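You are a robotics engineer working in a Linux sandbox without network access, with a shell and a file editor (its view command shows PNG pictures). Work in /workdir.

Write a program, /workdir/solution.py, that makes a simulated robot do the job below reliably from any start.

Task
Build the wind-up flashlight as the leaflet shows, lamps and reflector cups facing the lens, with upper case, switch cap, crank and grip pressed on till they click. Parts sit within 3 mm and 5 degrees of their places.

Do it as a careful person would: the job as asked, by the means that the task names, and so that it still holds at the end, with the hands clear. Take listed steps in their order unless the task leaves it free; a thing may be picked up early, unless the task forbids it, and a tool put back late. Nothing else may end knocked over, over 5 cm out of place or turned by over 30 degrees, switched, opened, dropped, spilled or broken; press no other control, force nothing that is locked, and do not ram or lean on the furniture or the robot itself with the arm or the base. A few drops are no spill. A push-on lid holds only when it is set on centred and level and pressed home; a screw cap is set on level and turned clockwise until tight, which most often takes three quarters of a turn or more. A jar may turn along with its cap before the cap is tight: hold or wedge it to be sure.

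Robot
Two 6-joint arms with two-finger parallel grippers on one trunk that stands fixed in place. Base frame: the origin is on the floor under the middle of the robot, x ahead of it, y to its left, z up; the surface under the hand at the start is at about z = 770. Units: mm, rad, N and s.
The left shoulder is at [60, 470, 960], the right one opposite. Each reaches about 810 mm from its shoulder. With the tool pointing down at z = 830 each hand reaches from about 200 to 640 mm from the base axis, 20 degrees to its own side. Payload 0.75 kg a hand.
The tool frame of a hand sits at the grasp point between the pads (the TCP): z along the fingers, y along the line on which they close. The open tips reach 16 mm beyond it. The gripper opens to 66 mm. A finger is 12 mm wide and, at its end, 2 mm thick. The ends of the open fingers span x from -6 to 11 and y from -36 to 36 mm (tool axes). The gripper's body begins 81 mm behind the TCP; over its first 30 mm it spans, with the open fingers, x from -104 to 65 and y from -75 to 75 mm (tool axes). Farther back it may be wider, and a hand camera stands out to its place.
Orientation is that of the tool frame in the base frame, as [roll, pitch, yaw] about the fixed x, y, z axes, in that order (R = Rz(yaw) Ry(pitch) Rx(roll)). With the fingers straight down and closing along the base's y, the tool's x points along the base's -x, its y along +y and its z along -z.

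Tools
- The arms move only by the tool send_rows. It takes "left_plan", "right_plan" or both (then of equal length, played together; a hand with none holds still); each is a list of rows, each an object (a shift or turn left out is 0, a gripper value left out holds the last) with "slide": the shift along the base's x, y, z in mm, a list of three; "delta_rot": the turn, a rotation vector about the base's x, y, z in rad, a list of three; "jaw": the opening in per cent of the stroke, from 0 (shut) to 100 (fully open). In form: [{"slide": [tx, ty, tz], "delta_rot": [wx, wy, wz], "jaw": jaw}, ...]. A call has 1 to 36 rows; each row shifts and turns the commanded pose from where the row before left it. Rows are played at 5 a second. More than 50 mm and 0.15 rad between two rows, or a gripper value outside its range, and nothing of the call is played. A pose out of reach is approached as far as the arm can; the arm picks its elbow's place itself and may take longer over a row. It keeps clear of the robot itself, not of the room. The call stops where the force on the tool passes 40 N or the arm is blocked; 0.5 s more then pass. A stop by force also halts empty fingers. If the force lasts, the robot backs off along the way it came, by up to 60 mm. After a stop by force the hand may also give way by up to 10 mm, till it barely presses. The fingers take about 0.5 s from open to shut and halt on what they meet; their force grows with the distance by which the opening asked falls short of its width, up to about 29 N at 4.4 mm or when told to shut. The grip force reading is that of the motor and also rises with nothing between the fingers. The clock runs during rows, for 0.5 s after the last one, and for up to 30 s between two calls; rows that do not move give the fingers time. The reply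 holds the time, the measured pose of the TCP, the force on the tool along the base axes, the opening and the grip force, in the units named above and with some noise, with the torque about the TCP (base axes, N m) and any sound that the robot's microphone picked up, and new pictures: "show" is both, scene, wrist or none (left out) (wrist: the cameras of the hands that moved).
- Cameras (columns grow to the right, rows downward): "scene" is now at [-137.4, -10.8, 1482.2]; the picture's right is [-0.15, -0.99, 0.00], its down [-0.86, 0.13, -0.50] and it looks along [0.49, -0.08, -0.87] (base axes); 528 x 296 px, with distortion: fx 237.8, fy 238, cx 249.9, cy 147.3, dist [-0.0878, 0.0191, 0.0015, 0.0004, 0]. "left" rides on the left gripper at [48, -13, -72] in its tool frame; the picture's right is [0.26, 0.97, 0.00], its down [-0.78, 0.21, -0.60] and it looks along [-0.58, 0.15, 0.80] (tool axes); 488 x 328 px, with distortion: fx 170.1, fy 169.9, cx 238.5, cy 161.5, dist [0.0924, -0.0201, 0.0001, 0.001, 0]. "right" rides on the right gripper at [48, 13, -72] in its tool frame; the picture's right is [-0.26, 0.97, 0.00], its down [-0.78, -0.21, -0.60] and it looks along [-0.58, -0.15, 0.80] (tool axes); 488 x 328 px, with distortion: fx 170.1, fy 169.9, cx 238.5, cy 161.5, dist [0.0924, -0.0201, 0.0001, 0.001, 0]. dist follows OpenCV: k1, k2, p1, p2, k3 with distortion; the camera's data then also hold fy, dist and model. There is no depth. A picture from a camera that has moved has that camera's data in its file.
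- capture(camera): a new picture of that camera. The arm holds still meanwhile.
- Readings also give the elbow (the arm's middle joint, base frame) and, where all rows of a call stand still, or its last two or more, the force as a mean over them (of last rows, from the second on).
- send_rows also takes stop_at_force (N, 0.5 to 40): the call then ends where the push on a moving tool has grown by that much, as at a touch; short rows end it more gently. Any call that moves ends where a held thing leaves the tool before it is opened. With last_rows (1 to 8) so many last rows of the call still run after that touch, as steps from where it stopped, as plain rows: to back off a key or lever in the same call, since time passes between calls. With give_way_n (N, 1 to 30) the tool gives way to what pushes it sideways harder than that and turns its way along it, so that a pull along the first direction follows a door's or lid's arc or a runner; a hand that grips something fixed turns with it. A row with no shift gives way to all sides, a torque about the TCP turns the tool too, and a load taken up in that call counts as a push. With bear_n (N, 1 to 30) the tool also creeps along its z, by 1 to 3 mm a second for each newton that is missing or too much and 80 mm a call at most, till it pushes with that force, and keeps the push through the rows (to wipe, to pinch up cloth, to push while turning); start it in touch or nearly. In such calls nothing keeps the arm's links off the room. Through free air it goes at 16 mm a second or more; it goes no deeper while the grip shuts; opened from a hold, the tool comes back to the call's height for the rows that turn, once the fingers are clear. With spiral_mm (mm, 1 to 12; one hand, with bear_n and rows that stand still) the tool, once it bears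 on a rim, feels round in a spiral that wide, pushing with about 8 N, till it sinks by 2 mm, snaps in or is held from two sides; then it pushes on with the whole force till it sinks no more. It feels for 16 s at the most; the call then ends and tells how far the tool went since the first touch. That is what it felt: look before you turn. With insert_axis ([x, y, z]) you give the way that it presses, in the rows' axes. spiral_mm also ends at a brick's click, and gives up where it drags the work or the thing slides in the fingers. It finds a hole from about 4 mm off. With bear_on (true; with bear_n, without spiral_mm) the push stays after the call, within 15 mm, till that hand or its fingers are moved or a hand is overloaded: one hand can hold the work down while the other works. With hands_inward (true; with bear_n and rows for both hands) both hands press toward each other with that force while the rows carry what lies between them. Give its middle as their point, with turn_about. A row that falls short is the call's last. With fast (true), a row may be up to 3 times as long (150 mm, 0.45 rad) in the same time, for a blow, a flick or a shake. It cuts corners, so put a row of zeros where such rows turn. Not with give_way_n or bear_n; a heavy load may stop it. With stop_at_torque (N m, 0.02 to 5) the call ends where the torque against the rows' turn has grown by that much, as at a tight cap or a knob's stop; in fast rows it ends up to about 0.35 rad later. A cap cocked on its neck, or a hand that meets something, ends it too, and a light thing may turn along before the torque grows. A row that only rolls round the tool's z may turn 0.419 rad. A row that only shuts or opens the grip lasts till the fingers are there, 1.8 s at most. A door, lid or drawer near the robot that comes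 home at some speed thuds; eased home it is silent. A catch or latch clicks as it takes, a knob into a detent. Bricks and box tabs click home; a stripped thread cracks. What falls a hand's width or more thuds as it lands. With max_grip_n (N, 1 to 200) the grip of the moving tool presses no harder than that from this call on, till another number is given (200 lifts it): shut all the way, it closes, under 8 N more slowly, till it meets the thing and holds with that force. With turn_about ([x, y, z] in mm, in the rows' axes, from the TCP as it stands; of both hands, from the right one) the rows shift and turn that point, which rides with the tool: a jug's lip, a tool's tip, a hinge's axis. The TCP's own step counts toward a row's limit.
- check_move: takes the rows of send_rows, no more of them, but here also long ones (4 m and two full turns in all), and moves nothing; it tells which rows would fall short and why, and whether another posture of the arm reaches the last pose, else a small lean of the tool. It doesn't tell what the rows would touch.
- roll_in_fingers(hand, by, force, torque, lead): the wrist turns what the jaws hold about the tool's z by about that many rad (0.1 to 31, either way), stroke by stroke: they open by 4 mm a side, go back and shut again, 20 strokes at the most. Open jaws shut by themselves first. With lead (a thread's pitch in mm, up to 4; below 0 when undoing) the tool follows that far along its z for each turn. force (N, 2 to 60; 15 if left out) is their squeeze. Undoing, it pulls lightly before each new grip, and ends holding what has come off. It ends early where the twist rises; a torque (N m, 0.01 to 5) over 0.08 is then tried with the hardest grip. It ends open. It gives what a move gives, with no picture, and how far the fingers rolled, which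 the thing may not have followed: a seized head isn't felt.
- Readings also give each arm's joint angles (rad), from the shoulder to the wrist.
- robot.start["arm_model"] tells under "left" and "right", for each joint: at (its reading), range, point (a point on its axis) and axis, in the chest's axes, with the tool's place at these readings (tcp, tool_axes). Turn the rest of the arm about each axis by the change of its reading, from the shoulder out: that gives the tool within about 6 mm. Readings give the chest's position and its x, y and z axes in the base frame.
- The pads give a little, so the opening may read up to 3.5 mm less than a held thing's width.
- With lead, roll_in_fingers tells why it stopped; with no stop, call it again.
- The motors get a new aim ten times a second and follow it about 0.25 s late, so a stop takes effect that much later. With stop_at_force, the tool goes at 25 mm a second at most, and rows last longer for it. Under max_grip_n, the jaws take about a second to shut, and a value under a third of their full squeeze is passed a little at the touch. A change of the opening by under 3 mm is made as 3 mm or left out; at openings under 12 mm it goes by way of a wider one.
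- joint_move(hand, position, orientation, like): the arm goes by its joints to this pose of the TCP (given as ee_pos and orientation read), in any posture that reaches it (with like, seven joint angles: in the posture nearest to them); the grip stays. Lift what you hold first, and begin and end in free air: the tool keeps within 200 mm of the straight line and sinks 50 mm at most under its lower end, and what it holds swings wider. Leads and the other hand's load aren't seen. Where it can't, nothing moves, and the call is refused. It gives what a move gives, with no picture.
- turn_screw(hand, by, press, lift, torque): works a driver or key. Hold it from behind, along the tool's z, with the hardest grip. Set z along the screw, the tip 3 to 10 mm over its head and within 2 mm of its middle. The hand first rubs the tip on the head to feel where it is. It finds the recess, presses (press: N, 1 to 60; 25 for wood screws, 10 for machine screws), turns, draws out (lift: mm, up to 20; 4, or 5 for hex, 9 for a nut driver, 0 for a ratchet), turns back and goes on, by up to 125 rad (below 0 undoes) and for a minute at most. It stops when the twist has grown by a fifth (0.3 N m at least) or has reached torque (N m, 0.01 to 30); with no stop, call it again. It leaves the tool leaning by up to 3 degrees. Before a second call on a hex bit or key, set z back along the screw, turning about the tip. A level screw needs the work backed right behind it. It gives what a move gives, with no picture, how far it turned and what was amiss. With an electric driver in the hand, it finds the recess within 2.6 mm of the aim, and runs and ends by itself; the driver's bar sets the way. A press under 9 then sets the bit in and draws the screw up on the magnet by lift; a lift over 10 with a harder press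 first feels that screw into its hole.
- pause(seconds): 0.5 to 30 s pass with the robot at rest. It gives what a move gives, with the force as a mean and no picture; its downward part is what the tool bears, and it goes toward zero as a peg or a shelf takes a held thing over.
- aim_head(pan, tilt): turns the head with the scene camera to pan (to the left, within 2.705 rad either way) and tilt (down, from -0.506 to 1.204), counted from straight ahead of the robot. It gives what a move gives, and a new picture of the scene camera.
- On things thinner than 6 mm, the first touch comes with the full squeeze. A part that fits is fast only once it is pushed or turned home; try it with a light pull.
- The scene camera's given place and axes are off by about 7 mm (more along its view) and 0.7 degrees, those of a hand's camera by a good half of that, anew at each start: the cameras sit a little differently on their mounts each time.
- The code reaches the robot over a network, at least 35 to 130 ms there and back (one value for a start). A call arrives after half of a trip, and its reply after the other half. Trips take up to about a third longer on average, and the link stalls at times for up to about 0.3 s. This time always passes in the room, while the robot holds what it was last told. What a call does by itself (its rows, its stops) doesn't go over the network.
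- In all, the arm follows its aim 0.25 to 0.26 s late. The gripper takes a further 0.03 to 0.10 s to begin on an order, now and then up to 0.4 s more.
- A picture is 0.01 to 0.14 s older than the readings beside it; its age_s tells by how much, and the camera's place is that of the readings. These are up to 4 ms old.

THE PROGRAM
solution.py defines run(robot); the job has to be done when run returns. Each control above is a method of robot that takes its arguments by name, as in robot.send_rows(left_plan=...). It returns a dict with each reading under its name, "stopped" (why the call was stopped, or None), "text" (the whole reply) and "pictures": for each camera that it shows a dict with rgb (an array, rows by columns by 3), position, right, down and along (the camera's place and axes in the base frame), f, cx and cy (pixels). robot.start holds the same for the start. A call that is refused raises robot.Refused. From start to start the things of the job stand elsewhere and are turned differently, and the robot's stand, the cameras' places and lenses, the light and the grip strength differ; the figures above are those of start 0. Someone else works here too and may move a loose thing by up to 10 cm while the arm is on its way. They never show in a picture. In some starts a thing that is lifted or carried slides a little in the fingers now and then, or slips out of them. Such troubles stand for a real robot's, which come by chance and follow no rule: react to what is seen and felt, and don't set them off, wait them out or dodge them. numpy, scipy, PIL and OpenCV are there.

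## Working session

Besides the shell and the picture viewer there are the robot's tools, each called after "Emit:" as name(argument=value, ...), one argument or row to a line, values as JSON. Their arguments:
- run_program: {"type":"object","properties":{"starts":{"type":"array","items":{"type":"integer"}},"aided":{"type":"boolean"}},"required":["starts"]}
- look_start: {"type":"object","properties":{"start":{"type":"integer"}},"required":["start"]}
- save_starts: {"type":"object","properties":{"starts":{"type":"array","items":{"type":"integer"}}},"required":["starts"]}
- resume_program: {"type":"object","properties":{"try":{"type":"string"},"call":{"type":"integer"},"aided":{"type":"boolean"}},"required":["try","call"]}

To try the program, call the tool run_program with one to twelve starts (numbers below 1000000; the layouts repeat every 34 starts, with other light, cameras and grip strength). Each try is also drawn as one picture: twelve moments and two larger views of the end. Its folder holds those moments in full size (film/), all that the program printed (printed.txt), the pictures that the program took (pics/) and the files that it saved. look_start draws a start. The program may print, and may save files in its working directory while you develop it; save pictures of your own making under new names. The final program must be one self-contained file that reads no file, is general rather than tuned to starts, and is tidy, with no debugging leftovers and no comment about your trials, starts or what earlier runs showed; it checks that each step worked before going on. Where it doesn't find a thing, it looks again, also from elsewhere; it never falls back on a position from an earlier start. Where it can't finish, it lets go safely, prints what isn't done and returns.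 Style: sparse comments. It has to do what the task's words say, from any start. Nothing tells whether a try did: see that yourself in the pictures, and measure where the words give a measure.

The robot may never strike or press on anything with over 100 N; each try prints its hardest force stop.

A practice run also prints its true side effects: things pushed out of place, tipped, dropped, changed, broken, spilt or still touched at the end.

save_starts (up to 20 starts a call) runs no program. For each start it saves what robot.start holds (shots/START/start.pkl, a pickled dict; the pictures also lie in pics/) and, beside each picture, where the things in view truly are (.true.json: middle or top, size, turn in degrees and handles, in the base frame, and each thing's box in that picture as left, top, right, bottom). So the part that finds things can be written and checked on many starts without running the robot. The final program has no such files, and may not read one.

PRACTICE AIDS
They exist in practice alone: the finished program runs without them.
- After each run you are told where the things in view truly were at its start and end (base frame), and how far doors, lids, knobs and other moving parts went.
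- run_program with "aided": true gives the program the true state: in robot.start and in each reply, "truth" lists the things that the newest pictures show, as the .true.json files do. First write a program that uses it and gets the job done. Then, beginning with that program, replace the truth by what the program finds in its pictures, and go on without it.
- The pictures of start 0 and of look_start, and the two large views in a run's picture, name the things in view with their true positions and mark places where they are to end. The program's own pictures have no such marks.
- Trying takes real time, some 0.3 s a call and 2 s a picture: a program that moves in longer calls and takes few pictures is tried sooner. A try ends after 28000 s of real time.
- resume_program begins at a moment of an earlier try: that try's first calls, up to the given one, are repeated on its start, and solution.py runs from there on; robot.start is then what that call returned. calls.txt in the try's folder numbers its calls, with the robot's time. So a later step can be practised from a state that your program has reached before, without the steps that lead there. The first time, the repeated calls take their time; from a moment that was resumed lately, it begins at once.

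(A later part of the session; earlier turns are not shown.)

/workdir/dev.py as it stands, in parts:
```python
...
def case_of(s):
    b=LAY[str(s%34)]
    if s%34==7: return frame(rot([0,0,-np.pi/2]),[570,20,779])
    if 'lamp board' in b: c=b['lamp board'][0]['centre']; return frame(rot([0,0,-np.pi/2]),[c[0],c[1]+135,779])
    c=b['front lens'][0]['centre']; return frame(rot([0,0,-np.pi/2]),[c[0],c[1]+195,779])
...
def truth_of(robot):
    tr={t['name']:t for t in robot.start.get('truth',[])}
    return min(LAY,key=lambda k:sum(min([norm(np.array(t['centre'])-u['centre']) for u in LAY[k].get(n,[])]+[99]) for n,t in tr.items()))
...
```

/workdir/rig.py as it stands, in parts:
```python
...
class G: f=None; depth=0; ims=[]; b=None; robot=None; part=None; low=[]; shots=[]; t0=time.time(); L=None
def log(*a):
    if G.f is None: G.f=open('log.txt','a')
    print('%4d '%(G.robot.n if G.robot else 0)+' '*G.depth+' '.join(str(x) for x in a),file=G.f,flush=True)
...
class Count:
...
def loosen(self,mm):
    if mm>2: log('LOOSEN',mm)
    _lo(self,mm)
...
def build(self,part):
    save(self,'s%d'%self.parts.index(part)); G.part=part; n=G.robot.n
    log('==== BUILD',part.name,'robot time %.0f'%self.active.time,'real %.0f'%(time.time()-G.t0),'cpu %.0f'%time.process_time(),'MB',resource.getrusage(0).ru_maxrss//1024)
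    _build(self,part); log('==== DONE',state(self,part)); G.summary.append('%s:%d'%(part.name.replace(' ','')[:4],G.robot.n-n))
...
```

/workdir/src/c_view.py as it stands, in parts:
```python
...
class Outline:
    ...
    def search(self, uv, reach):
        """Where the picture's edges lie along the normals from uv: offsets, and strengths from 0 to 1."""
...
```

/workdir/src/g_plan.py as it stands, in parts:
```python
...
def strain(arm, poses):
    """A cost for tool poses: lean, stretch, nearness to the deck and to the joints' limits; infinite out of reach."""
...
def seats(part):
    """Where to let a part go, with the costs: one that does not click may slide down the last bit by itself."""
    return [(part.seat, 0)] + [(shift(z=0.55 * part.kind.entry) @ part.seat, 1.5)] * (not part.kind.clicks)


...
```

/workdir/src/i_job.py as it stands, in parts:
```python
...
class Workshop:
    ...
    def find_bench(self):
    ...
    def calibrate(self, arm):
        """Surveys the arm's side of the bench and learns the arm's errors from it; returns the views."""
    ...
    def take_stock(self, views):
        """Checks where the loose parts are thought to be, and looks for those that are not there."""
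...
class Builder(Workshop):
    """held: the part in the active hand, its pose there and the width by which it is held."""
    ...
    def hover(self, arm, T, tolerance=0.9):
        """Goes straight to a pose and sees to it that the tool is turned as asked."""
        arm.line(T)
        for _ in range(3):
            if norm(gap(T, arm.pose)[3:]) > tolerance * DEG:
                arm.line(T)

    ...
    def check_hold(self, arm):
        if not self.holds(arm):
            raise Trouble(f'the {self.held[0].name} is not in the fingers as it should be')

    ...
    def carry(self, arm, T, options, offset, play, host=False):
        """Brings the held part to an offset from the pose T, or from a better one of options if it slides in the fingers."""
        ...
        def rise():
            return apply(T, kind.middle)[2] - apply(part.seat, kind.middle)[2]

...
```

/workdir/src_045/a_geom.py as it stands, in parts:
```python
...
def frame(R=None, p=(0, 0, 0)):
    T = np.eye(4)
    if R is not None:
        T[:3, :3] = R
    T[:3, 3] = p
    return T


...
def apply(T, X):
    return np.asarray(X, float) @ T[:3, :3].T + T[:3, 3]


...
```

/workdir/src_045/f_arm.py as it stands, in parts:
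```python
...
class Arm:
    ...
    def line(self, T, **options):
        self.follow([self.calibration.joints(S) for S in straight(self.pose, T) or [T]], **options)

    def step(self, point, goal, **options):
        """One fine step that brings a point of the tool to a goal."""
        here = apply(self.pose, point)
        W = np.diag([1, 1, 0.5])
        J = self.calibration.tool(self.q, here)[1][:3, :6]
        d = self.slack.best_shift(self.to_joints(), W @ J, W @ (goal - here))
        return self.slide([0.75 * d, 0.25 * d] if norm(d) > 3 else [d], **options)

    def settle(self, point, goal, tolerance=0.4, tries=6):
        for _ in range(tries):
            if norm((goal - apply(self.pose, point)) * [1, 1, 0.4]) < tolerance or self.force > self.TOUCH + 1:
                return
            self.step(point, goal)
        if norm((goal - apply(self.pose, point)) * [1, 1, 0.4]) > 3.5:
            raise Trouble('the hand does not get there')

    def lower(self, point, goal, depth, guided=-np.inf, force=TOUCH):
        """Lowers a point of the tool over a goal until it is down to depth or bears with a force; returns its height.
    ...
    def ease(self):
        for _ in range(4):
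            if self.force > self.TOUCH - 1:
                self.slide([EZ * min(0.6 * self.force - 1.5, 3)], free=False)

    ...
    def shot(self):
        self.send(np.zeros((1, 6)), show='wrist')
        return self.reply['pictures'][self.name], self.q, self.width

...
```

```bash
cd /workdir && cat src/g_plan.py | sed -n '1,81p;118,268p'; cat stub.py; tail -12 rig.py
```

```text
# ---------------------------------------------------------------- room to move

def ground(X):
    on_mat = (X[..., 0] > MAT_X[0]) & (X[..., 0] < MAT_X[1]) & (X[..., 1] > MAT_Y[0]) & (X[..., 1] < MAT_Y[1])
    return np.where(on_mat, 0.0, -MAT_THICK)


def corners_of(piece):
    if 'corners' in piece:
        return piece['corners']
    a = np.arange(24) * np.pi / 12
    ring = np.c_[np.cos(a), np.sin(a), 0 * a] * piece['radius']
    return np.vstack([ring + EZ * piece['half'], ring - EZ * piece['half']]) @ piece['axes'].T + piece['centre']


class Terrain:
    """The height of whatever stands on the bench, as seen from above, widened by several margins."""
    CORNER, SIZE, MARGINS = np.array([-560, -360]), (1120, 660), np.array([0, 1, 2, 3, 5, 8, 13, 20])

    def __init__(self, bodies):
        y, x = np.mgrid[:self.SIZE[1], :self.SIZE[0]] + self.CORNER[::-1, None, None]
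        leaflet = np.where(x < 130, 80 + np.clip(x + 100, 0, 200) / 25, 150)
        height = np.float32(np.maximum((y - leaflet) / 0.7, 0) - MAT_THICK)
        for X in (apply(T, corners_of(piece)) for shape, T in bodies + KEEP_OUT for piece in shape.pieces):
            low = np.clip(np.floor(X[:, :2].min(0)).astype(int) - self.CORNER, 0, None)
            patch = height[low[1]:low[1] + int(np.ptp(X[:, 1])) + 2, low[0]:low[0] + int(np.ptp(X[:, 0])) + 2]
            cells = np.dstack(np.mgrid[:patch.shape[0], :patch.shape[1]][::-1]) + low + self.CORNER
            hull = cv2.convexHull(X[:, :2].astype(np.float32))[:, 0]
            inward = (np.roll(hull, -1, 0) - hull) @ [[0, 1], [-1, 0]]
            covered = (cells @ inward.T >= (hull * inward).sum(1)).all(-1)
            patch[covered] = np.maximum(patch[covered], X[:, 2].max())
        kernels = [cv2.getStructuringElement(cv2.MORPH_ELLIPSE if r < 10 else cv2.MORPH_RECT, (2 * r + 1,) * 2)
                   for r in self.MARGINS]
        self.heights = np.stack([cv2.dilate(height, kernel) for kernel in kernels], -1)

    def at(self, X):
        i = np.clip(np.rint(X[..., :2] - self.CORNER), 0, np.subtract(self.SIZE, 1)).astype(int)
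        return self.heights[i[..., 1], i[..., 0]]

    def clearance(self, poses, points):
        """For each pose, the least distance of the points from the terrain; below 0 inside it."""
        result = []
        for T in np.array_split(poses.astype(np.float32), len(poses) // 300 + 1):
            X = points.astype(np.float32) @ T[:, :3, :3].transpose(0, 2, 1) + T[:, None, :3, 3]
            result.append(np.minimum((X[..., 2:] - self.at(X)).min(1), self.MARGINS + 0.5).max(1))
        return np.concatenate(result)

    def crowding(self, poses, width, graze=0):
        """A cost for how near the fingers and the gripper come to anything; graze: how much overlap is put up with."""
        tips, body = self.clearance(poses, finger_points(width)) + graze, self.clearance(poses, BODY) + 1.5 * graze
        cost = (np.maximum(3 - tips, 0) / 1.5) ** 2 + (np.maximum(18 - body, 0) / 8) ** 2
        return np.where((tips > 0.4) & (body > 6), cost, np.inf)

    def lift(self, T, points):
        """How far a pose must rise to pass well over everything, parts that were moved unseen too."""
        X = apply(T, points)
        return max(0.0, (np.maximum(self.at(X)[:, -1], 28) + 16 - X[:, 2]).max())

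    def free_spots(self, radius, count=9):
        """Places on the mat with the most room round them, well apart."""
        y, x = np.mgrid[:self.SIZE[1], :self.SIZE[0]] + self.CORNER[::-1, None, None]
        on_mat = cv2.distanceTransform((ground(np.dstack([x, y])) == 0).astype(np.uint8), cv2.DIST_L2, 3)
        room = np.minimum(cv2.distanceTransform((self.heights[..., 0] < 0.1).astype(np.uint8), cv2.DIST_L2, 3), on_mat + 15)
        spots = []
        while len(spots) < count and room.max() > radius:
            j, i = np.unravel_index(room.argmax(), room.shape)
            spots.append(self.CORNER + (i, j))
            cv2.circle(room, (int(i), int(j)), 55, 0, -1)
        return spots


def deck_room(poses):
    """How far the hand, taken as a few balls, is from the robot's own deck, for tool poses in the base frame."""
    balls = np.array([[0, 45, -87, 52], [0, -45, -87, 52], [-130, 0, -94, 10],
                      [62, 0, -96, 20], [0, 0, -187, 60], [3, 0, -30, 71]])
    out, up = (poses[..., k, :3] @ balls[:, :3].T + poses[..., k, 3:] - edge for k, edge in ((0, 160), (2, 827)))
    return (np.hypot(np.maximum(out, 0), np.maximum(up, 0)) - balls[:, 3]).min(-1)



def lookout(arm, terrain, target, distance, wish, spare=20.0):
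    """A tool pose from which the open hand's camera sees the target from about the wished direction."""
    poses, costs = [], []
    for aside in 16, 4, -8:
        ray = arm.mount[:3, :3] @ rot(EX * aside * DEG) @ EZ
        ray = unit(ray * [1, 0, 1] - arm.mount[1, 3] / distance * EY)
        for far in 1, 1.2:
            T = LOOKOUTS.copy()
            T[:, :3, 3] = target - T[:, :3, :3] @ (arm.mount[:3, 3] + distance * far * ray)
            off = np.arccos(np.clip(-T[:, :3, :3] @ ray @ unit(wish), -1, 1))
            way = np.abs(arm.calibration.rough_joints(T)[0] - arm.q).max(1)
            poses.append(T)
            costs.append(0.5 * strain(arm, T) + (off / 0.3) ** 2 + 0.2 * way + 4 * (far - 1))
    points = np.vstack([finger_points(66)[::9], BODY])
    lower = shift(z=15 - spare)
    return cheapest(np.vstack(poses), np.concatenate(costs),
                    lambda T: np.where(terrain.clearance(lower @ T, points) > 14, 0, np.inf))


# ---------------------------------------------------------------- planning grasps

PICK_PLAY, TIGHT_PLAY, SEAT_PLAY, REGRASP = 6.0, 3.5, 2.5, 3.0
FIRM_WIDTH = 10.0  # a narrower pinch cannot press a part home


class Stop:
    """A place for a part, with what it costs each arm to hold it there by each grasp.

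    options: pairs of a pose that will do and its cost; play: how far the fingers open there."""

    def __init__(self, arms, kind, options, play):
        self.kind, self.play, self.checked = kind, play, False
        self.places = np.vstack([T @ kind.turns for T, _ in options])
        extra = np.repeat([cost for _, cost in options], len(kind.turns))
        z, y = (self.places[:, 2, :3] @ kind.grasps[:, :3, k].T for k in (2, 1))
        self.turn, self.grasp = np.nonzero((z < -0.36) & (np.abs(y) < 0.4))
        poses = self.poses()
        corners = np.array([[65, 0, -72], [-111, 0, -98], [5.3, 0, 16], [-4.4, 0, 16]])
        low = poses[:, 2, :3] @ corners.T + poses[:, 2, 3:] - ground(poses[:, None, :3, 3])
        cost = (poses[:, 2, 1] / 0.15) ** 2 + extra[self.turn] + np.where((low > [0, 0, 0.4, 0.4]).all(1), 0, np.inf)
        self.costs = np.array([strain(arm, poses) + cost for arm in arms])
        self.keep(np.isfinite(self.costs).any(0))

    def poses(self):
        return self.places[self.turn] @ self.kind.grasps[self.grasp]

    def keep(self, mask):
        self.turn, self.grasp, self.costs = self.turn[mask], self.grasp[mask], self.costs[:, mask]
        self.least = np.full((len(self.costs), len(self.kind.grasps)), np.inf)
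        for least, cost in zip(self.least, self.costs):
            np.minimum.at(least, self.grasp, cost)

    def check(self, terrain, graze=0):
        poses, widths = self.poses(), self.kind.widths[self.grasp]
        for width in set(widths):
            self.costs[:, widths == width] += terrain.crowding(poses[widths == width], min(width + self.play, 66), graze)
        self.keep(np.isfinite(self.costs).any(0))
        self.checked = True

    def best(self, arm, grasp):
        """The part's pose, of all that look alike, in which this arm best holds it by this grasp."""
        return self.places[self.turn[np.where(self.grasp == grasp, self.costs[arm], np.inf).argmin()]]


def steady(kind, T):
    """Whether a part will not tip over, and a large one is the right way up."""
    X = apply(T, kind.shape.points)
    footing = min(cv2.minAreaRect(X[:, :2].astype(np.float32))[1])
    return footing > 0.3 * np.ptp(X[:, 2]) and (T[2, 2] > 0.9 or kind.radius < 50)


def resting_places(kind, terrain):
    """Poses in which a part can be put down on the mat, with their costs."""
    places = []
    for spot in terrain.free_spots(np.sort(kind.size)[1] / 2 + 14):
        for up in kind.ups:
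            for R in headings(kind, up, np.pi / 6):
                T = set_down(kind, R, spot)
                X = apply(T, kind.shape.points[::5])
                if ground(X).min() == 0 and terrain.at(X)[:, 5].max() < 0.1 and steady(kind, T):
                    places.append((T, 0.5 * (kind.spins and abs(up[2]) < 0.9)))
    return places


def seats(part):
    """Where to let a part go, with the costs: one that does not click may slide down the last bit by itself."""
    return [(part.seat, 0)] + [(shift(z=0.55 * part.kind.entry) @ part.seat, 1.5)] * (not part.kind.clicks)


def best_place(arm, kind, H, options, terrain, width):
    """The best of the poses on offer for a part that sits at H in the hand, or None."""
    poses = np.vstack([T @ kind.turns for T, _ in options]) @ inv(H)
    cost = strain(arm, poses) + (poses[:, 2, 1] / 0.15) ** 2 + np.repeat([extra for _, extra in options], len(kind.turns))
    cost += 0.3 * np.abs(arm.calibration.rough_joints(poses)[0] - arm.q).max(1)
    tool = cheapest(poses, cost, lambda T: terrain.crowding(T, width))[0]
    return None if tool is None else tool @ H


def route(stops, terrain, grasp_costs):
    """The cheapest chain of moves from the first stop to the second: its cost and its first move."""
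    while True:
        least = np.array([s.least for s in stops]).reshape(len(stops), -1)
        flat = grasp_costs.ravel()
        total, chains = np.where(np.arange(len(stops)) == 0, 0, np.inf), [[] for _ in stops]
        for _ in range(4):
            holding = total[:, None] + least + flat
            source = holding.argmin(0)
            placed = holding.min(0) + least + REGRASP
            before = list(chains)
            for k in np.flatnonzero(placed.min(1) < total - 1e-6):
                g = placed[k].argmin()
                total[k], chains[k] = placed[k, g], before[source[g]] + [(g, k)]
        fresh = [stops[k] for _, k in chains[1] if not stops[k].checked]
        if not fresh:
            break
        for stop in fresh:
            stop.check(terrain)
    if not chains[1]:
        return np.inf, None
    g, k = chains[1][0]
    arm, grasp = divmod(g, stops[0].least.shape[1])
    return total[1] - REGRASP, (arm, grasp, stops[0].best(arm, grasp), stops[k].best(arm, grasp), k == 1)


def plan(arms, part, goals, terrain, graze):
    """The next move of a part to one of goals, or None: arm, grasp, its pose now and after, and whether that is the goal."""
    stops = [Stop(arms, part.kind, [(part.pose, 0)], TIGHT_PLAY if graze else PICK_PLAY),
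             Stop(arms, part.kind, goals, SEAT_PLAY)]
    if part.kind.clicks:
        stops[1].keep(part.kind.widths[stops[1].grasp] > FIRM_WIDTH)
    stops[0].check(terrain, graze)
    stops[1].check(terrain)
    costs = part.kind.costs + part.dislike
    cost, move = route(stops, terrain, costs)
    if cost > REGRASP + 1.5:
        stops += [Stop(arms, part.kind, [place], PICK_PLAY) for place in resting_places(part.kind, terrain)]
        move = route(stops, terrain, costs)[1]
    return move


def plan_stroke(arms, part, motions, terrain):
    """An arm, a grasp and the part's pose, of all that look alike, by which it can be led through some motions."""
    stop = Stop(arms, part.kind, [(part.pose, 0)], PICK_PLAY)
    stop.check(terrain)
    costs = stop.costs + [strain(arm, motions[:, None] @ stop.poses()).max(0) for arm in arms]
    costs += (part.kind.costs + part.dislike)[:, stop.grasp]
    if not np.isfinite(costs).any():
        raise Trouble(f'there is no room to take the {part.name}')
    k, i = np.unravel_index(costs.argmin(), costs.shape)
    return k, stop.grasp[i], stop.places[stop.turn[i]]
import sys; sys.path.insert(0,'/workdir'); import rig
def run(robot): rig.start(robot)
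                    b.build(p)
            b.rest_crank()
    except Exception: log(traceback.format_exc()); print(traceback.format_exc()[-600:])
    b.withdraw()
    print(' '.join(G.summary),'calls',G.robot.n,'real %.0f cpu %.0f'%(time.time()-G.t0,time.process_time()))
def views_of(run):
    f=open('/workdir/runs/%s/views.pkl'%run,'rb'); out=[]
    while True:
        try: out.append(pickle.load(f))
        except EOFError: return out
def view_from(e):
    v=View({**e['shot'][0],'rgb':cv2.imdecode(e['png'],1)},e['gains']); v.pose=e['pose']; v.bodies=[(Shape(fingers(e['shot'][2]),50),inv(e['mount']))]; return v
```

```bash
cd /workdir && cat > hooktest.py <<'EOF'
import rig
from rig import *
def hook(self, arm, point, goal, side, roll, pitch, diag):
    level = arm.pose
    ahead = -0.3*pitch
    def place(y, z): return goal + (ahead, side * y, z)
    def tilted(y, z):
        R = rot(EX * side * roll * DEG) @ rot(EY * pitch * DEG) @ level[:3, :3]
        return frame(R, place(y, z) - R @ point)
    def where():
        d = apply(arm.pose, point) - place(0,0); return d[0], d[1]*side, d[2]
    c = strain(arm, tilted(0,12)[None])[0]
    if not c < strain(arm, level[None])[0] + 14: return 'skip'
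    tr=[]
    def note(tag=''): tr.append(tag+'%.1f,%.1f,%.1f|%.0f'%(*where(),arm.force))
    if diag:
        mid = 17.7 - 0.3*pitch - (9-roll)*0.15
        slope = 0.9 if pitch else 0.7
        self.hover(arm, tilted(-9, mid+10))
        arm.settle(point, place(-7.5, mid+7.5*slope), 0.8); note()
        for y in -5.3, -3.2, -1.3, 0.3, 1.6, 2.3, 2.3:
            if arm.force > arm.TOUCH or y > 2 and where()[1] > 1.6: break
            arm.step(point, place(y, min(mid - slope*y, where()[2]))); note()
        h = arm.lower(point, place(2.0, 0), 8.5); note('L')
    else:
        self.hover(arm, tilted(-3.5, 26))
        arm.settle(point, place(-3.5, 21), 0.5)
        arm.lower(point, place(-3.5, 0), 16); note()
        arm.ease()
        arm.settle(point, place(2.3, 16.2), 0.6, 4); note()
        h = arm.lower(point, place(2.3, 0), 8.5); note('L')
    res = 'OK' if h < 9.9 else 'FAIL'
    if res == 'OK':
        arm.line(frame(level[:3,:3], goal + 7.5*EZ - level[:3,:3] @ point)); note('U')
        arm.settle(point, goal + 6.5 * EZ, 0.6, 3)
        h = arm.lower(point, goal, 4.6); note('L')
        if h > 5.2: res = 'FAIL2'
    return res + ' c%.1f '%c + ' '.join(tr)
def truths(b):
    B=inv(case_of(G.L)); out=[]
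    for n in 'lower case','lamp board','triple reflector','front lens','drive gear','upper case':
        for t in G.robot.truth.get(n,[]): 
            X=apply(B,t['centre']); out.append('%s %.0f,%.0f,%.0f t%d'%(n[:3],*X,min(t['tilt'],180-t['tilt'])))
    return '; '.join(out)
VARIANTS=[(9,5,1),(7,5,1),(9,0,1),(9,0,0)]
def run(robot, variants=VARIANTS, trials=16, hook=hook):
    G.robot=Count(robot); G.L=int(truth_of(robot)); b=Builder(G.robot)
    try:
        b.find_bench(); b.take_stock(sum((b.calibrate(a) for a in b.arms), []))
        for n in 'first cell','second cell','drive gear','lamp board','reflector','lens': b.build(b.kit[n])
        part=b.kit['upper case']; G.part=part; k=[0]
        class Done(Exception): pass
        def insert(arm,T):
            kind=part.kind
            while k[0]<trials:
                T = b.carry(arm, T, seats(part), EZ * (kind.entry + 9), SEAT_PLAY, True)
                point=apply(b.held[1] @ inv(T) @ part.seat, kind.nose); goal=apply(part.seat,kind.nose)
                v=variants[(k[0]//2+G.L//2)%len(variants)]; side=(1,-1)[k[0]%2]; k[0]+=1; n=G.robot.n
                before=truths(b)
                try: r=hook(b,arm,point,goal,side,*v)
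                except Trouble as e: r='TROUBLE %s'%e
                if r.startswith(('FAIL','TROU')): arm.shot(); r+='\n      before '+before+'\n      after '+truths(b)
                log('TRIAL',v,side,arm.name[0],'x%.0f'%apply(arm.pose,PAD)[0],'n%d'%(G.robot.n-n),r)
                b.check_hold(arm); arm.ease(); b.loosen(1.0)
                arm.rise(max(goal[2] + kind.entry + 8 - apply(arm.pose, point)[2], 6))
            raise Done
        b.insert=insert
        try: b.build(part)
        except Done: pass
    except Exception: log(traceback.format_exc()); print(traceback.format_exc()[-600:])
EOF
cat > solution.py <<'EOF'
import sys; sys.path.insert(0,'/workdir'); import hooktest
def run(robot): hooktest.run(robot)
EOF
python -c "import hooktest; print('ok')"
```

```text
ok
```

Emit:
run_program(
  starts=[180,182,184,186,172,181,174,133,177,127],
  aided=true,
)

```text
start 180: the program ran to its end; ended at 1328 s after 884 calls; force stops 0; side effects: wt cover is still touched; picture: runs/048_start180/film.png
truly, at the start (base frame, mm): dynamo middle [583.0, 163.0, 782.0], turned 20.0 degrees; storage cell middle [335.0, 19.0, 777.0], turned -89.0 degrees; storage cell middle [522.0, 136.0, 789.0], turned 101.0 degrees; small gear middle [534.0, 303.0, 779.0], turned 85.0 degrees; middle gear middle [385.0, 216.0, 786.0], turned -77.0 degrees; drive gear middle [495.0, 89.0, 792.0], turned 90.0 degrees; lamp board middle [520.0, -165.0, 794.0], turned -90.0 degrees; triple reflector middle [456.0, -181.0, 794.0], turned 114.0 degrees; front lens middle [520.0, -225.0, 794.0], turned -90.0 degrees; upper case middle [410.0, -30.0, 792.0], turned -90.0 degrees; switch cap middle [579.0, -244.0, 774.0], turned -102.0 degrees; winding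 crank middle [451.0, -305.0, 786.0], turned -172.0 degrees; crank grip middle [373.0, -331.0, 777.0], turned -115.0 degrees; assembly board middle [460.0, -30.0, 779.0], turned -90.0 degrees; lower case middle [520.0, -30.0, 796.0], turned -90.0 degrees; new white battery middle [362.0, 380.0, 798.0], turned 147.0 degrees
truly, at the end (base frame, mm): storage cell middle [498.0, -63.0, 800.0], turned 61.0 degrees; storage cell middle [528.0, -64.0, 795.0], turned 70.0 degrees; small gear middle [534.0, 303.0, 779.0], turned 85.0 degrees; middle gear middle [386.0, 216.0, 786.0], turned -77.0 degrees; drive gear middle [517.0, -48.0, 822.0], turned 146.0 degrees; lamp board middle [512.0, -80.0, 803.0], turned -91.0 degrees; triple reflector middle [512.0, -91.0, 803.0], turned -91.0 degrees; front lens middle [512.0, -101.0, 804.0], turned -91.0 degrees; upper case middle [519.0, -29.0, 831.0], turned -90.0 degrees; winding crank middle [453.0, -305.0, 786.0], turned -172.0 degrees; crank grip middle [373.0, -331.0, 777.0], turned -115.0 degrees; lower case middle [514.0, -30.0, 800.0], turned -91.0 degrees; assembly board middle [461.0, -30.0, 779.0], turned -90.0 degrees; flat battery box middle [658.0, -235.0, 791.0], turned -81.0 degrees; battery stand middle [380.0, 425.0, 781.0], turned -90.0 degrees; flashlight leaflet middle [725.0, 105.0, 903.0], turned -90.0 degrees
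truly, parts that move: test key slides from 0 (shut) to 2 (open) mm: -0 at the start, -0 to -0 on the way, -0 at the end

start 182: the program ran to its end; ended at 1578 s after 949 calls; force stops 0; side effects: wt cover is still touched; picture: runs/048_start182/film.png
truly, at the start (base frame, mm): dynamo middle [483.0, -39.0, 791.0], turned -178.0 degrees; storage cell middle [419.0, -10.0, 789.0], turned -50.0 degrees; storage cell middle [589.0, 198.0, 789.0], turned -2.0 degrees; small gear middle [549.0, 248.0, 779.0], turned 150.0 degrees; middle gear middle [411.0, 181.0, 786.0], turned 155.0 degrees; drive gear middle [554.0, 61.0, 792.0], turned -135.0 degrees; lamp board middle [570.0, -215.0, 794.0], turned -90.0 degrees; triple reflector middle [634.0, -51.0, 785.0], turned 10.0 degrees; front lens middle [570.0, -275.0, 794.0], turned -90.0 degrees; upper case middle [451.0, -145.0, 792.0], turned -48.0 degrees; switch cap middle [617.0, -371.0, 774.0], turned 172.0 degrees; winding crank middle [644.0, -232.0, 779.0], turned -88.0 degrees; crank grip middle [469.0, -280.0, 786.0], turned -24.0 degrees; assembly board middle [510.0, -80.0, 779.0], turned -90.0 degrees; lower case middle [570.0, -80.0, 796.0], turned -90.0 degrees; flat battery box middle [708.0, -285.0, 791.0], turned -81.0 degrees
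truly, at the end (base frame, mm): dynamo middle [483.0, -39.0, 791.0], turned -178.0 degrees; storage cell middle [554.0, -113.0, 793.0], turned -102.0 degrees; storage cell middle [586.0, -113.0, 793.0], turned -38.0 degrees; small gear middle [549.0, 248.0, 779.0], turned 150.0 degrees; middle gear middle [411.0, 181.0, 786.0], turned 155.0 degrees; drive gear middle [570.0, -97.0, 818.0], turned -102.0 degrees; lamp board middle [571.0, -129.0, 798.0], turned -90.0 degrees; front lens middle [571.0, -151.0, 798.0], turned -90.0 degrees; upper case middle [569.0, -79.0, 832.0], turned -89.0 degrees; crank grip middle [469.0, -281.0, 786.0], turned -115.0 degrees; lower case middle [570.0, -79.0, 796.0], turned -90.0 degrees; assembly board middle [510.0, -80.0, 779.0], turned -90.0 degrees; flat battery box middle [708.0, -285.0, 791.0], turned -81.0 degrees; new white battery middle [412.0, 420.0, 798.0], turned 147.0 degrees; new white battery middle [412.0, 375.0, 798.0], turned 147.0 degrees; flashlight leaflet middle [760.0, 42.0, 903.0], turned -89.0 degrees
truly, parts that move: test key slides from 0 (shut) to 2 (open) mm: -0 at the start, -0 to -0 on the way, -0 at the end
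drive gear: the drive gear is no longer there

start 184: the program ran to its end; ended at 1599 s after 989 calls; force stops 0; side effects: wt cover is still touched; picture: runs/048_start184/film.png
truly, at the start (base frame, mm): dynamo middle [585.0, -55.0, 782.0], turned -109.0 degrees; storage cell middle [590.0, 160.0, 777.0], turned -92.0 degrees; storage cell middle [487.0, 283.0, 780.0], turned -150.0 degrees; small gear middle [488.0, 219.0, 788.0], turned 2.0 degrees; middle gear middle [383.0, 236.0, 786.0], turned -135.0 degrees; drive gear middle [344.0, 111.0, 790.0], turned 82.0 degrees; lamp board middle [520.0, -165.0, 794.0], turned -90.0 degrees; triple reflector middle [590.0, -117.0, 776.0], turned 8.0 degrees; front lens middle [520.0, -225.0, 794.0], turned -90.0 degrees; upper case middle [410.0, -30.0, 792.0], turned -90.0 degrees; switch cap middle [461.0, -87.0, 783.0], turned 125.0 degrees; winding crank middle [425.0, -176.0, 786.0], turned -105.0 degrees; crank grip middle [509.0, -320.0, 777.0], turned -119.0 degrees; assembly board middle [460.0, -30.0, 779.0], turned -90.0 degrees; new white battery middle [362.0, 380.0, 798.0], turned 147.0 degrees; lower case middle [520.0, -30.0, 796.0], turned -90.0 degrees
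truly, at the end (base frame, mm): dynamo middle [585.0, -55.0, 782.0], turned -109.0 degrees; storage cell middle [505.0, -65.0, 793.0], turned -168.0 degrees; storage cell middle [535.0, -65.0, 793.0], turned 153.0 degrees; small gear middle [488.0, 219.0, 788.0], turned 2.0 degrees; middle gear middle [383.0, 236.0, 786.0], turned -135.0 degrees; drive gear middle [519.0, -49.0, 818.0], turned -132.0 degrees; lamp board middle [519.0, -80.0, 799.0], turned -90.0 degrees; triple reflector middle [519.0, -91.0, 799.0], turned -90.0 degrees; front lens middle [519.0, -101.0, 799.0], turned -90.0 degrees; upper case middle [519.0, -34.0, 829.0], turned -90.0 degrees; switch cap middle [461.0, -87.0, 783.0], turned 125.0 degrees; winding crank middle [425.0, -176.0, 786.0], turned -105.0 degrees; lower case middle [520.0, -31.0, 796.0], turned -90.0 degrees; assembly board middle [460.0, -30.0, 779.0], turned -90.0 degrees; flat battery box middle [658.0, -235.0, 791.0], turned -81.0 degrees; battery stand middle [380.0, 425.0, 781.0], turned -90.0 degrees
truly, parts that move: test key slides from 0 (shut) to 2 (open) mm: -0 at the start, -0 to -0 on the way, -0 at the end

start 186: the program ran to its end; ended at 1204 s after 792 calls; force stops 0; side effects: wt cover is still touched; picture: runs/048_start186/film.png
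truly, at the start (base frame, mm): dynamo middle [517.0, 136.0, 791.0], turned -155.0 degrees; storage cell middle [443.0, 86.0, 789.0], turned -98.0 degrees; storage cell middle [415.0, 303.0, 780.0], turned -147.0 degrees; small gear middle [431.0, 163.0, 788.0], turned -42.0 degrees; middle gear middle [347.0, 121.0, 786.0], turned 2.0 degrees; drive gear middle [319.0, 222.0, 792.0], turned 36.0 degrees; lamp board middle [470.0, -165.0, 794.0], turned -90.0 degrees; triple reflector middle [380.0, -335.0, 781.0], turned -32.0 degrees; front lens middle [470.0, -225.0, 794.0], turned -90.0 degrees; upper case middle [360.0, -30.0, 792.0], turned -90.0 degrees; switch cap middle [415.0, -159.0, 783.0], turned 147.0 degrees; winding crank middle [351.0, -162.0, 786.0], turned 13.0 degrees; crank grip middle [379.0, -270.0, 786.0], turned 17.0 degrees; assembly board middle [410.0, -30.0, 779.0], turned -90.0 degrees; lower case middle [470.0, -30.0, 796.0], turned -90.0 degrees; new white battery middle [312.0, 380.0, 798.0], turned 147.0 degrees
truly, at the end (base frame, mm): dynamo middle [518.0, 136.0, 791.0], turned -155.0 degrees; storage cell middle [457.0, -64.0, 793.0], turned -151.0 degrees; storage cell middle [487.0, -64.0, 793.0], turned 48.0 degrees; small gear middle [432.0, 163.0, 788.0], turned -42.0 degrees; middle gear middle [348.0, 121.0, 786.0], turned 2.0 degrees; drive gear middle [472.0, -48.0, 818.0], turned -168.0 degrees; lamp board middle [472.0, -80.0, 798.0], turned -90.0 degrees; triple reflector middle [473.0, -91.0, 798.0], turned -89.0 degrees; front lens middle [473.0, -101.0, 798.0], turned 90.0 degrees; upper case middle [471.0, -33.0, 837.0], turned -88.0 degrees; switch cap middle [417.0, -159.0, 783.0], turned 148.0 degrees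; winding crank middle [353.0, -162.0, 786.0], turned 13.0 degrees; crank grip middle [400.0, -205.0, 786.0], turned -14.0 degrees; lower case middle [472.0, -30.0, 796.0], turned -90.0 degrees; assembly board middle [412.0, -30.0, 779.0], turned -90.0 degrees; new white battery middle [312.0, 425.0, 798.0], turned 147.0 degrees

start 172: the program ran to its end; ended at 1718 s after 949 calls; force stops 0; side effects: wt cover is still touched; picture: runs/048_start172/film.png
truly, at the start (base frame, mm): dynamo middle [405.0, 206.0, 791.0], turned -2.0 degrees; storage cell middle [409.0, 117.0, 789.0], turned 98.0 degrees; storage cell middle [527.0, 206.0, 789.0], turned 62.0 degrees; small gear middle [504.0, 345.0, 779.0], turned -23.0 degrees; middle gear middle [580.0, 165.0, 782.0], turned 158.0 degrees; drive gear middle [406.0, 253.0, 792.0], turned 8.0 degrees; lamp board middle [520.0, -115.0, 794.0], turned -90.0 degrees; triple reflector middle [593.0, -151.0, 776.0], turned 72.0 degrees; front lens middle [520.0, -175.0, 794.0], turned -90.0 degrees; upper case middle [410.0, 20.0, 792.0], turned -90.0 degrees; switch cap middle [465.0, 25.0, 783.0], turned 158.0 degrees; winding crank middle [428.0, -273.0, 782.0], turned 55.0 degrees; crank grip middle [469.0, -67.0, 786.0], turned -15.0 degrees; assembly board middle [460.0, 20.0, 779.0], turned -90.0 degrees; lower case middle [520.0, 20.0, 796.0], turned -90.0 degrees; new white battery middle [362.0, 430.0, 798.0], turned 147.0 degrees
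truly, at the end (base frame, mm): dynamo middle [406.0, 206.0, 791.0], turned -2.0 degrees; small gear middle [504.0, 345.0, 779.0], turned -23.0 degrees; middle gear middle [582.0, 165.0, 782.0], turned 159.0 degrees; drive gear middle [473.0, -2.0, 800.0], turned 158.0 degrees; triple reflector middle [521.0, -40.0, 798.0], turned -89.0 degrees; front lens middle [522.0, -51.0, 798.0], turned -89.0 degrees; upper case middle [523.0, 19.0, 846.0], turned -90.0 degrees; switch cap middle [466.0, 25.0, 783.0], turned 158.0 degrees; winding crank middle [428.0, -273.0, 782.0], turned 54.0 degrees; crank grip middle [470.0, -67.0, 786.0], turned -15.0 degrees; lower case middle [522.0, 20.0, 796.0], turned -90.0 degrees; assembly board middle [461.0, 20.0, 779.0], turned -90.0 degrees; flashlight leaflet middle [718.0, 96.0, 903.0], turned -89.0 degrees; flat battery box middle [658.0, -185.0, 791.0], turned -81.0 degrees; untested alkaline battery middle [650.0, -295.0, 779.0], turned -3.0 degrees; battery tester middle [780.0, -230.0, 787.0], turned -90.0 degrees
reflector: the fingers are blocked
reflector: the fingers are blocked
reflector: the fingers are blocked
upper case: the upper case has slid in the fingers

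start 181: the program ran to its end; ended at 1316 s after 870 calls; force stops 0; side effects: wt cover is still touched; picture: runs/048_start181/film.png
truly, at the start (base frame, mm): dynamo middle [371.0, 104.0, 791.0], turned -142.0 degrees; storage cell middle [392.0, 184.0, 789.0], turned -54.0 degrees; storage cell middle [499.0, 226.0, 789.0], turned 93.0 degrees; small gear middle [427.0, 232.0, 788.0], turned -150.0 degrees; middle gear middle [296.0, 158.0, 784.0], turned 122.0 degrees; drive gear middle [452.0, 111.0, 792.0], turned 74.0 degrees; lamp board middle [470.0, -165.0, 794.0], turned -90.0 degrees; triple reflector middle [492.0, -267.0, 794.0], turned -68.0 degrees; front lens middle [470.0, -225.0, 794.0], turned -90.0 degrees; upper case middle [308.0, -32.0, 791.0], turned -90.0 degrees; switch cap middle [393.0, -188.0, 783.0], turned -84.0 degrees; winding crank middle [322.0, -324.0, 782.0], turned 92.0 degrees; crank grip middle [526.0, -328.0, 777.0], turned -65.0 degrees; assembly board middle [410.0, -30.0, 779.0], turned -90.0 degrees; lower case middle [470.0, -30.0, 796.0], turned -90.0 degrees; new white battery middle [312.0, 380.0, 798.0], turned 147.0 degrees
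truly, at the end (base frame, mm): dynamo middle [371.0, 104.0, 791.0], turned -142.0 degrees; storage cell middle [455.0, -65.0, 793.0], turned 168.0 degrees; storage cell middle [484.0, -64.0, 793.0], turned -11.0 degrees; small gear middle [427.0, 232.0, 788.0], turned -150.0 degrees; middle gear middle [294.0, 158.0, 784.0], turned 123.0 degrees; drive gear middle [469.0, -49.0, 818.0], turned -33.0 degrees; lamp board middle [469.0, -81.0, 798.0], turned -90.0 degrees; triple reflector middle [469.0, -91.0, 798.0], turned -90.0 degrees; front lens middle [469.0, -102.0, 798.0], turned -90.0 degrees; upper case middle [468.0, -31.0, 833.0], turned -90.0 degrees; switch cap middle [393.0, -188.0, 783.0], turned -84.0 degrees; winding crank middle [322.0, -324.0, 782.0], turned 92.0 degrees; lower case middle [469.0, -30.0, 796.0], turned -90.0 degrees; assembly board middle [410.0, -30.0, 779.0], turned -90.0 degrees; flashlight leaflet middle [654.0, 64.0, 903.0], turned -92.0 degrees; battery stand middle [330.0, 425.0, 781.0], turned -90.0 degrees

start 174: the program ran to its end; ended at 1050 s after 670 calls; force stops 0; side effects: wt cover is still touched; picture: runs/048_start174/film.png
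truly, at the start (base frame, mm): dynamo middle [261.0, -120.0, 791.0], turned 149.0 degrees; storage cell middle [269.0, 132.0, 789.0], turned -135.0 degrees; small gear middle [391.0, 241.0, 788.0], turned -73.0 degrees; middle gear middle [486.0, 157.0, 781.0], turned 17.0 degrees; drive gear middle [324.0, 157.0, 792.0], turned -25.0 degrees; lamp board middle [420.0, -115.0, 794.0], turned -90.0 degrees; triple reflector middle [364.0, -150.0, 794.0], turned -16.0 degrees; front lens middle [420.0, -175.0, 794.0], turned -90.0 degrees; upper case middle [310.0, 20.0, 792.0], turned -90.0 degrees; switch cap middle [419.0, -226.0, 783.0], turned -145.0 degrees; winding crank middle [344.0, -268.0, 783.0], turned -79.0 degrees; crank grip middle [325.0, -80.0, 786.0], turned 43.0 degrees; assembly board middle [360.0, 20.0, 779.0], turned -90.0 degrees; lower case middle [420.0, 20.0, 796.0], turned -90.0 degrees; flashlight leaflet middle [615.0, 120.0, 903.0], turned -90.0 degrees; flat battery box middle [558.0, -185.0, 791.0], turned -81.0 degrees
truly, at the end (base frame, mm): dynamo middle [261.0, -120.0, 791.0], turned 149.0 degrees; storage cell middle [436.0, -14.0, 793.0], turned -127.0 degrees; small gear middle [391.0, 241.0, 788.0], turned -73.0 degrees; middle gear middle [486.0, 157.0, 781.0], turned 18.0 degrees; drive gear middle [421.0, 2.0, 818.0], turned 36.0 degrees; lamp board middle [420.0, -30.0, 798.0], turned -90.0 degrees; upper case middle [423.0, 18.0, 844.0], turned -91.0 degrees; switch cap middle [419.0, -226.0, 783.0], turned -145.0 degrees; winding crank middle [345.0, -268.0, 783.0], turned -79.0 degrees; lower case middle [421.0, 20.0, 796.0], turned -90.0 degrees; assembly board middle [360.0, 20.0, 779.0], turned -90.0 degrees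; flashlight leaflet middle [615.0, 120.0, 903.0], turned -90.0 degrees; flat battery box middle [558.0, -185.0, 791.0], turned -81.0 degrees; untested alkaline battery middle [550.0, -295.0, 779.0], turned -3.0 degrees; untested alkaline battery middle [542.0, -356.0, 779.0], turned 17.0 degrees; test battery box middle [542.0, -330.0, 791.0], turned -95.0 degrees

start 133: the program ran to its end; ended at 1248 s after 762 calls; force stops 0; side effects: wt cover is still touched; picture: runs/048_start133/film.png
truly, at the start (base frame, mm): dynamo middle [483.0, 17.0, 782.0], turned 120.0 degrees; storage cell middle [351.0, 363.0, 780.0], turned 6.0 degrees; storage cell middle [443.0, 282.0, 789.0], turned 149.0 degrees; small gear middle [374.0, 277.0, 788.0], turned -52.0 degrees; middle gear middle [343.0, 197.0, 786.0], turned 44.0 degrees; drive gear middle [476.0, 195.0, 790.0], turned -156.0 degrees; lamp board middle [420.0, -65.0, 794.0], turned -90.0 degrees; triple reflector middle [358.0, -82.0, 794.0], turned -92.0 degrees; front lens middle [420.0, -125.0, 794.0], turned -90.0 degrees; upper case middle [310.0, 70.0, 792.0], turned -90.0 degrees; switch cap middle [366.0, 42.0, 783.0], turned -109.0 degrees; winding crank middle [300.0, -201.0, 785.0], turned 126.0 degrees; crank grip middle [362.0, -122.0, 786.0], turned -21.0 degrees; assembly board middle [360.0, 70.0, 779.0], turned -90.0 degrees; lower case middle [420.0, 70.0, 796.0], turned -90.0 degrees; flat battery box middle [558.0, -135.0, 791.0], turned -81.0 degrees
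truly, at the end (base frame, mm): small gear middle [374.0, 278.0, 788.0], turned -52.0 degrees; middle gear middle [344.0, 198.0, 786.0], turned 44.0 degrees; lamp board middle [421.0, 22.0, 798.0], turned -91.0 degrees; upper case middle [421.0, 73.0, 833.0], turned -90.0 degrees; switch cap middle [367.0, 43.0, 783.0], turned -109.0 degrees; winding crank middle [301.0, -201.0, 785.0], turned 126.0 degrees; crank grip middle [363.0, -121.0, 786.0], turned -21.0 degrees; lower case middle [420.0, 72.0, 796.0], turned -90.0 degrees; assembly board middle [361.0, 71.0, 779.0], turned -90.0 degrees; flashlight leaflet middle [623.0, 181.0, 903.0], turned -91.0 degrees; flat battery box middle [558.0, -135.0, 791.0], turned -81.0 degrees; rechargeable battery middle [561.0, -449.0, 779.0], turned -14.0 degrees; rechargeable battery box middle [575.0, -416.0, 791.0], turned -104.0 degrees; rechargeable battery middle [576.0, -440.0, 779.0], turned 168.0 degrees; sponge middle [565.0, -530.0, 786.0]; battery tester middle [680.0, -180.0, 787.0], turned -90.0 degrees
upper case: the upper case has slid in the fingers

start 177: the program ran to its end; ended at 1317 s after 804 calls; force stops 0; side effects: wt cover is still touched; picture: runs/048_start177/film.png
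truly, at the start (base frame, mm): dynamo middle [406.0, 177.0, 791.0], turned 98.0 degrees; storage cell middle [572.0, 334.0, 780.0], turned 137.0 degrees; small gear middle [536.0, 208.0, 788.0], turned -78.0 degrees; middle gear middle [463.0, 129.0, 786.0], turned 22.0 degrees; drive gear middle [502.0, 283.0, 792.0], turned 77.0 degrees; lamp board middle [570.0, -115.0, 794.0], turned -90.0 degrees; triple reflector middle [644.0, -250.0, 776.0], turned -27.0 degrees; front lens middle [570.0, -175.0, 794.0], turned -90.0 degrees; upper case middle [460.0, 20.0, 792.0], turned -90.0 degrees; switch cap middle [569.0, -85.0, 783.0], turned 41.0 degrees; winding crank middle [435.0, -87.0, 786.0], turned 14.0 degrees; crank grip middle [408.0, -27.0, 786.0], turned -6.0 degrees; assembly board middle [510.0, 20.0, 779.0], turned -90.0 degrees; lower case middle [570.0, 20.0, 796.0], turned -90.0 degrees; new white battery middle [412.0, 430.0, 798.0], turned 147.0 degrees; dead battery middle [448.0, 430.0, 798.0], turned 147.0 degrees
truly, at the end (base frame, mm): dynamo middle [406.0, 178.0, 791.0], turned 98.0 degrees; small gear middle [536.0, 209.0, 788.0], turned -78.0 degrees; middle gear middle [463.0, 130.0, 786.0], turned 22.0 degrees; upper case middle [569.0, 21.0, 841.0], turned -90.0 degrees; winding crank middle [435.0, -87.0, 786.0], turned 15.0 degrees; crank grip middle [409.0, -25.0, 786.0], turned 65.0 degrees; lower case middle [570.0, 21.0, 796.0], turned -90.0 degrees; assembly board middle [510.0, 21.0, 779.0], turned -90.0 degrees; flashlight leaflet middle [771.0, 114.0, 903.0], turned -89.0 degrees; flat battery box middle [708.0, -185.0, 791.0], turned -81.0 degrees; battery tester middle [830.0, -230.0, 787.0], turned -90.0 degrees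; test key middle [810.0, -269.0, 795.0], slid to -0.0 (shut 0.0, open 2.0); test battery box middle [692.0, -330.0, 791.0], turned -95.0 degrees; battery stand middle [430.0, 475.0, 781.0], turned -90.0 degrees
truly, parts that move: grey torch zoom head slides from 0 (shut) to 14 (open) mm: 0 at the start, 0 to 0 on the way, 0 at the end; test key slides from 0 (shut) to 2 (open) mm: -0 at the start, -0 to -0 on the way, -0 at the end
first cell: the hand does not get there
upper case: the upper case has slid in the fingers

start 127: the program ran to its end; ended at 1543 s after 919 calls; force stops 0; side effects: wt cover is still touched; picture: runs/048_start127/film.png
truly, at the start (base frame, mm): dynamo middle [312.0, 85.0, 791.0], turned -73.0 degrees; storage cell middle [511.0, 180.0, 789.0], turned 98.0 degrees; storage cell middle [432.0, 167.0, 789.0], turned 83.0 degrees; small gear middle [426.0, 253.0, 779.0], turned 143.0 degrees; middle gear middle [531.0, 78.0, 782.0], turned 179.0 degrees; drive gear middle [334.0, 210.0, 789.0], turned -70.0 degrees; lamp board middle [470.0, -215.0, 794.0], turned -90.0 degrees; triple reflector middle [399.0, -351.0, 794.0], turned -58.0 degrees; front lens middle [470.0, -275.0, 794.0], turned -90.0 degrees; upper case middle [382.0, 13.0, 792.0], turned -97.0 degrees; switch cap middle [508.0, -189.0, 783.0], turned -113.0 degrees; winding crank middle [335.0, -360.0, 784.0], turned -64.0 degrees; crank grip middle [536.0, -342.0, 777.0], turned 85.0 degrees; dead battery middle [348.0, 330.0, 798.0], turned 147.0 degrees; new white battery middle [312.0, 330.0, 798.0], turned 147.0 degrees; assembly board middle [410.0, -80.0, 779.0], turned -90.0 degrees
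truly, at the end (base frame, mm): dynamo middle [313.0, 85.0, 791.0], turned -73.0 degrees; storage cell middle [486.0, -113.0, 793.0], turned 40.0 degrees; storage cell middle [455.0, -113.0, 793.0], turned -80.0 degrees; small gear middle [426.0, 253.0, 779.0], turned 143.0 degrees; middle gear middle [532.0, 78.0, 782.0], turned 178.0 degrees; drive gear middle [470.0, -97.0, 818.0], turned 145.0 degrees; lamp board middle [471.0, -129.0, 798.0], turned -90.0 degrees; triple reflector middle [471.0, -139.0, 798.0], turned -90.0 degrees; front lens middle [470.0, -150.0, 798.0], turned -90.0 degrees; upper case middle [473.0, -79.0, 837.0], turned -90.0 degrees; winding crank middle [336.0, -362.0, 784.0], turned -66.0 degrees; lower case middle [470.0, -79.0, 796.0], turned -90.0 degrees; assembly board middle [411.0, -80.0, 779.0], turned -90.0 degrees; new white battery middle [312.0, 420.0, 798.0], turned 147.0 degrees; new white battery middle [312.0, 375.0, 798.0], turned 147.0 degrees; dead battery middle [348.0, 420.0, 798.0], turned 147.0 degrees
```

```bash
cd /workdir; cat > t78.py <<'EOF'
import re,sys,glob,collections
C=collections.defaultdict(collections.Counter)
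for fn in sorted(glob.glob('/workdir/runs/%s*/log.txt'%sys.argv[1])):
    row=[]
    for l in open(fn):
        m=re.search(r'TRIAL (\(.*?\)) (-?1) (\w) x(\S+) n(\d+) (\w+)',l)
        if m:
            if m[6]!='skip': C[m[1],m[2]][m[6]]+=1
            row.append(m[1].replace(' ','').replace(',','')[1:-1]+('+' if m[2]=='1' else '-')+{'OK':'o','skip':'s','FAIL':'F','FAIL2':'G','TROUBLE':'T'}[m[6]]); a=m[3]+m[4]
    print(fn.split('/')[3][9:],a,' '.join(row))
for k in sorted(C): print(k,dict(C[k]))
EOF
python t78.py 048
```

```text
127 r20 951+F 951-F 751+F 751-o 901+o 901-o 900+o 900-o 951+F 951-F 751+F 751-F 901+F 901-o 900+o 900-o
133 l8 900+o 900-o 951+F 951-F 751+G 751-s 901+o 901-s 900+o 900-s 951+o 951-s 751+F 751-s 901+o 901-o
172 l11 751+G 751-G 901+F 901-s 900+o 900-s 951+F 951-s 751+G 751-s 901+o 901-s 900+o 900-s 951+o 951-s
174 l25 901+o 901-o 900+o 900-F 951+F 951-s 751+o 751-s 901+o 901-s 900+o 900-s 951+o 951-s 751+o 751-s
177 l-30 900+o 900-s 951+o 951-s 751+o 751-s 901+F 901-T 900+o 900-o 951+T 951-s 751+o 751-s 901+o 901-s
180 r36 751+F 751-F 901+F 901-F 900+o 900-o 951+F 951-F 751+F 751-o 901+F 901-G 900+F 900-F 951+F 951-F
181 r21 751+F 751-F 901+o 901-o 900+o 900-o 951+F 951-F 751+F 751-F 901+F 901-o 900+o 900-o 951+F 951-o
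182 r35 901+o 901-F 900+F 900-F 951+F 951-F 751+F 751-F 901+F 901-F 900+o 900-o 951+F 951-F 751+F 751-o
184 r39 900+F 900-F 951+F 951-F 751+F 751-o 901+o 901-o 900+o 900-o 951+F 951-o 751+F 751-F 901+F 901-F
186 r24 951+F 951-F 751+F 751-G 901+o 901-o 900+o 900-o 951+F 951-F 751+F 751-F 901+F 901-o 900+F 900-o
('(7, 5, 1)', '-1') {'OK': 4, 'FAIL': 7, 'FAIL2': 2}
('(7, 5, 1)', '1') {'FAIL': 13, 'FAIL2': 3, 'OK': 4}
('(9, 0, 0)', '-1') {'OK': 11, 'FAIL': 4}
('(9, 0, 0)', '1') {'OK': 16, 'FAIL': 4}
('(9, 0, 1)', '-1') {'OK': 9, 'TROUBLE': 1, 'FAIL': 4, 'FAIL2': 1}
('(9, 0, 1)', '1') {'OK': 11, 'FAIL': 9}
('(9, 5, 1)', '-1') {'FAIL': 11, 'OK': 2}
('(9, 5, 1)', '1') {'FAIL': 15, 'OK': 4, 'TROUBLE': 1}
```

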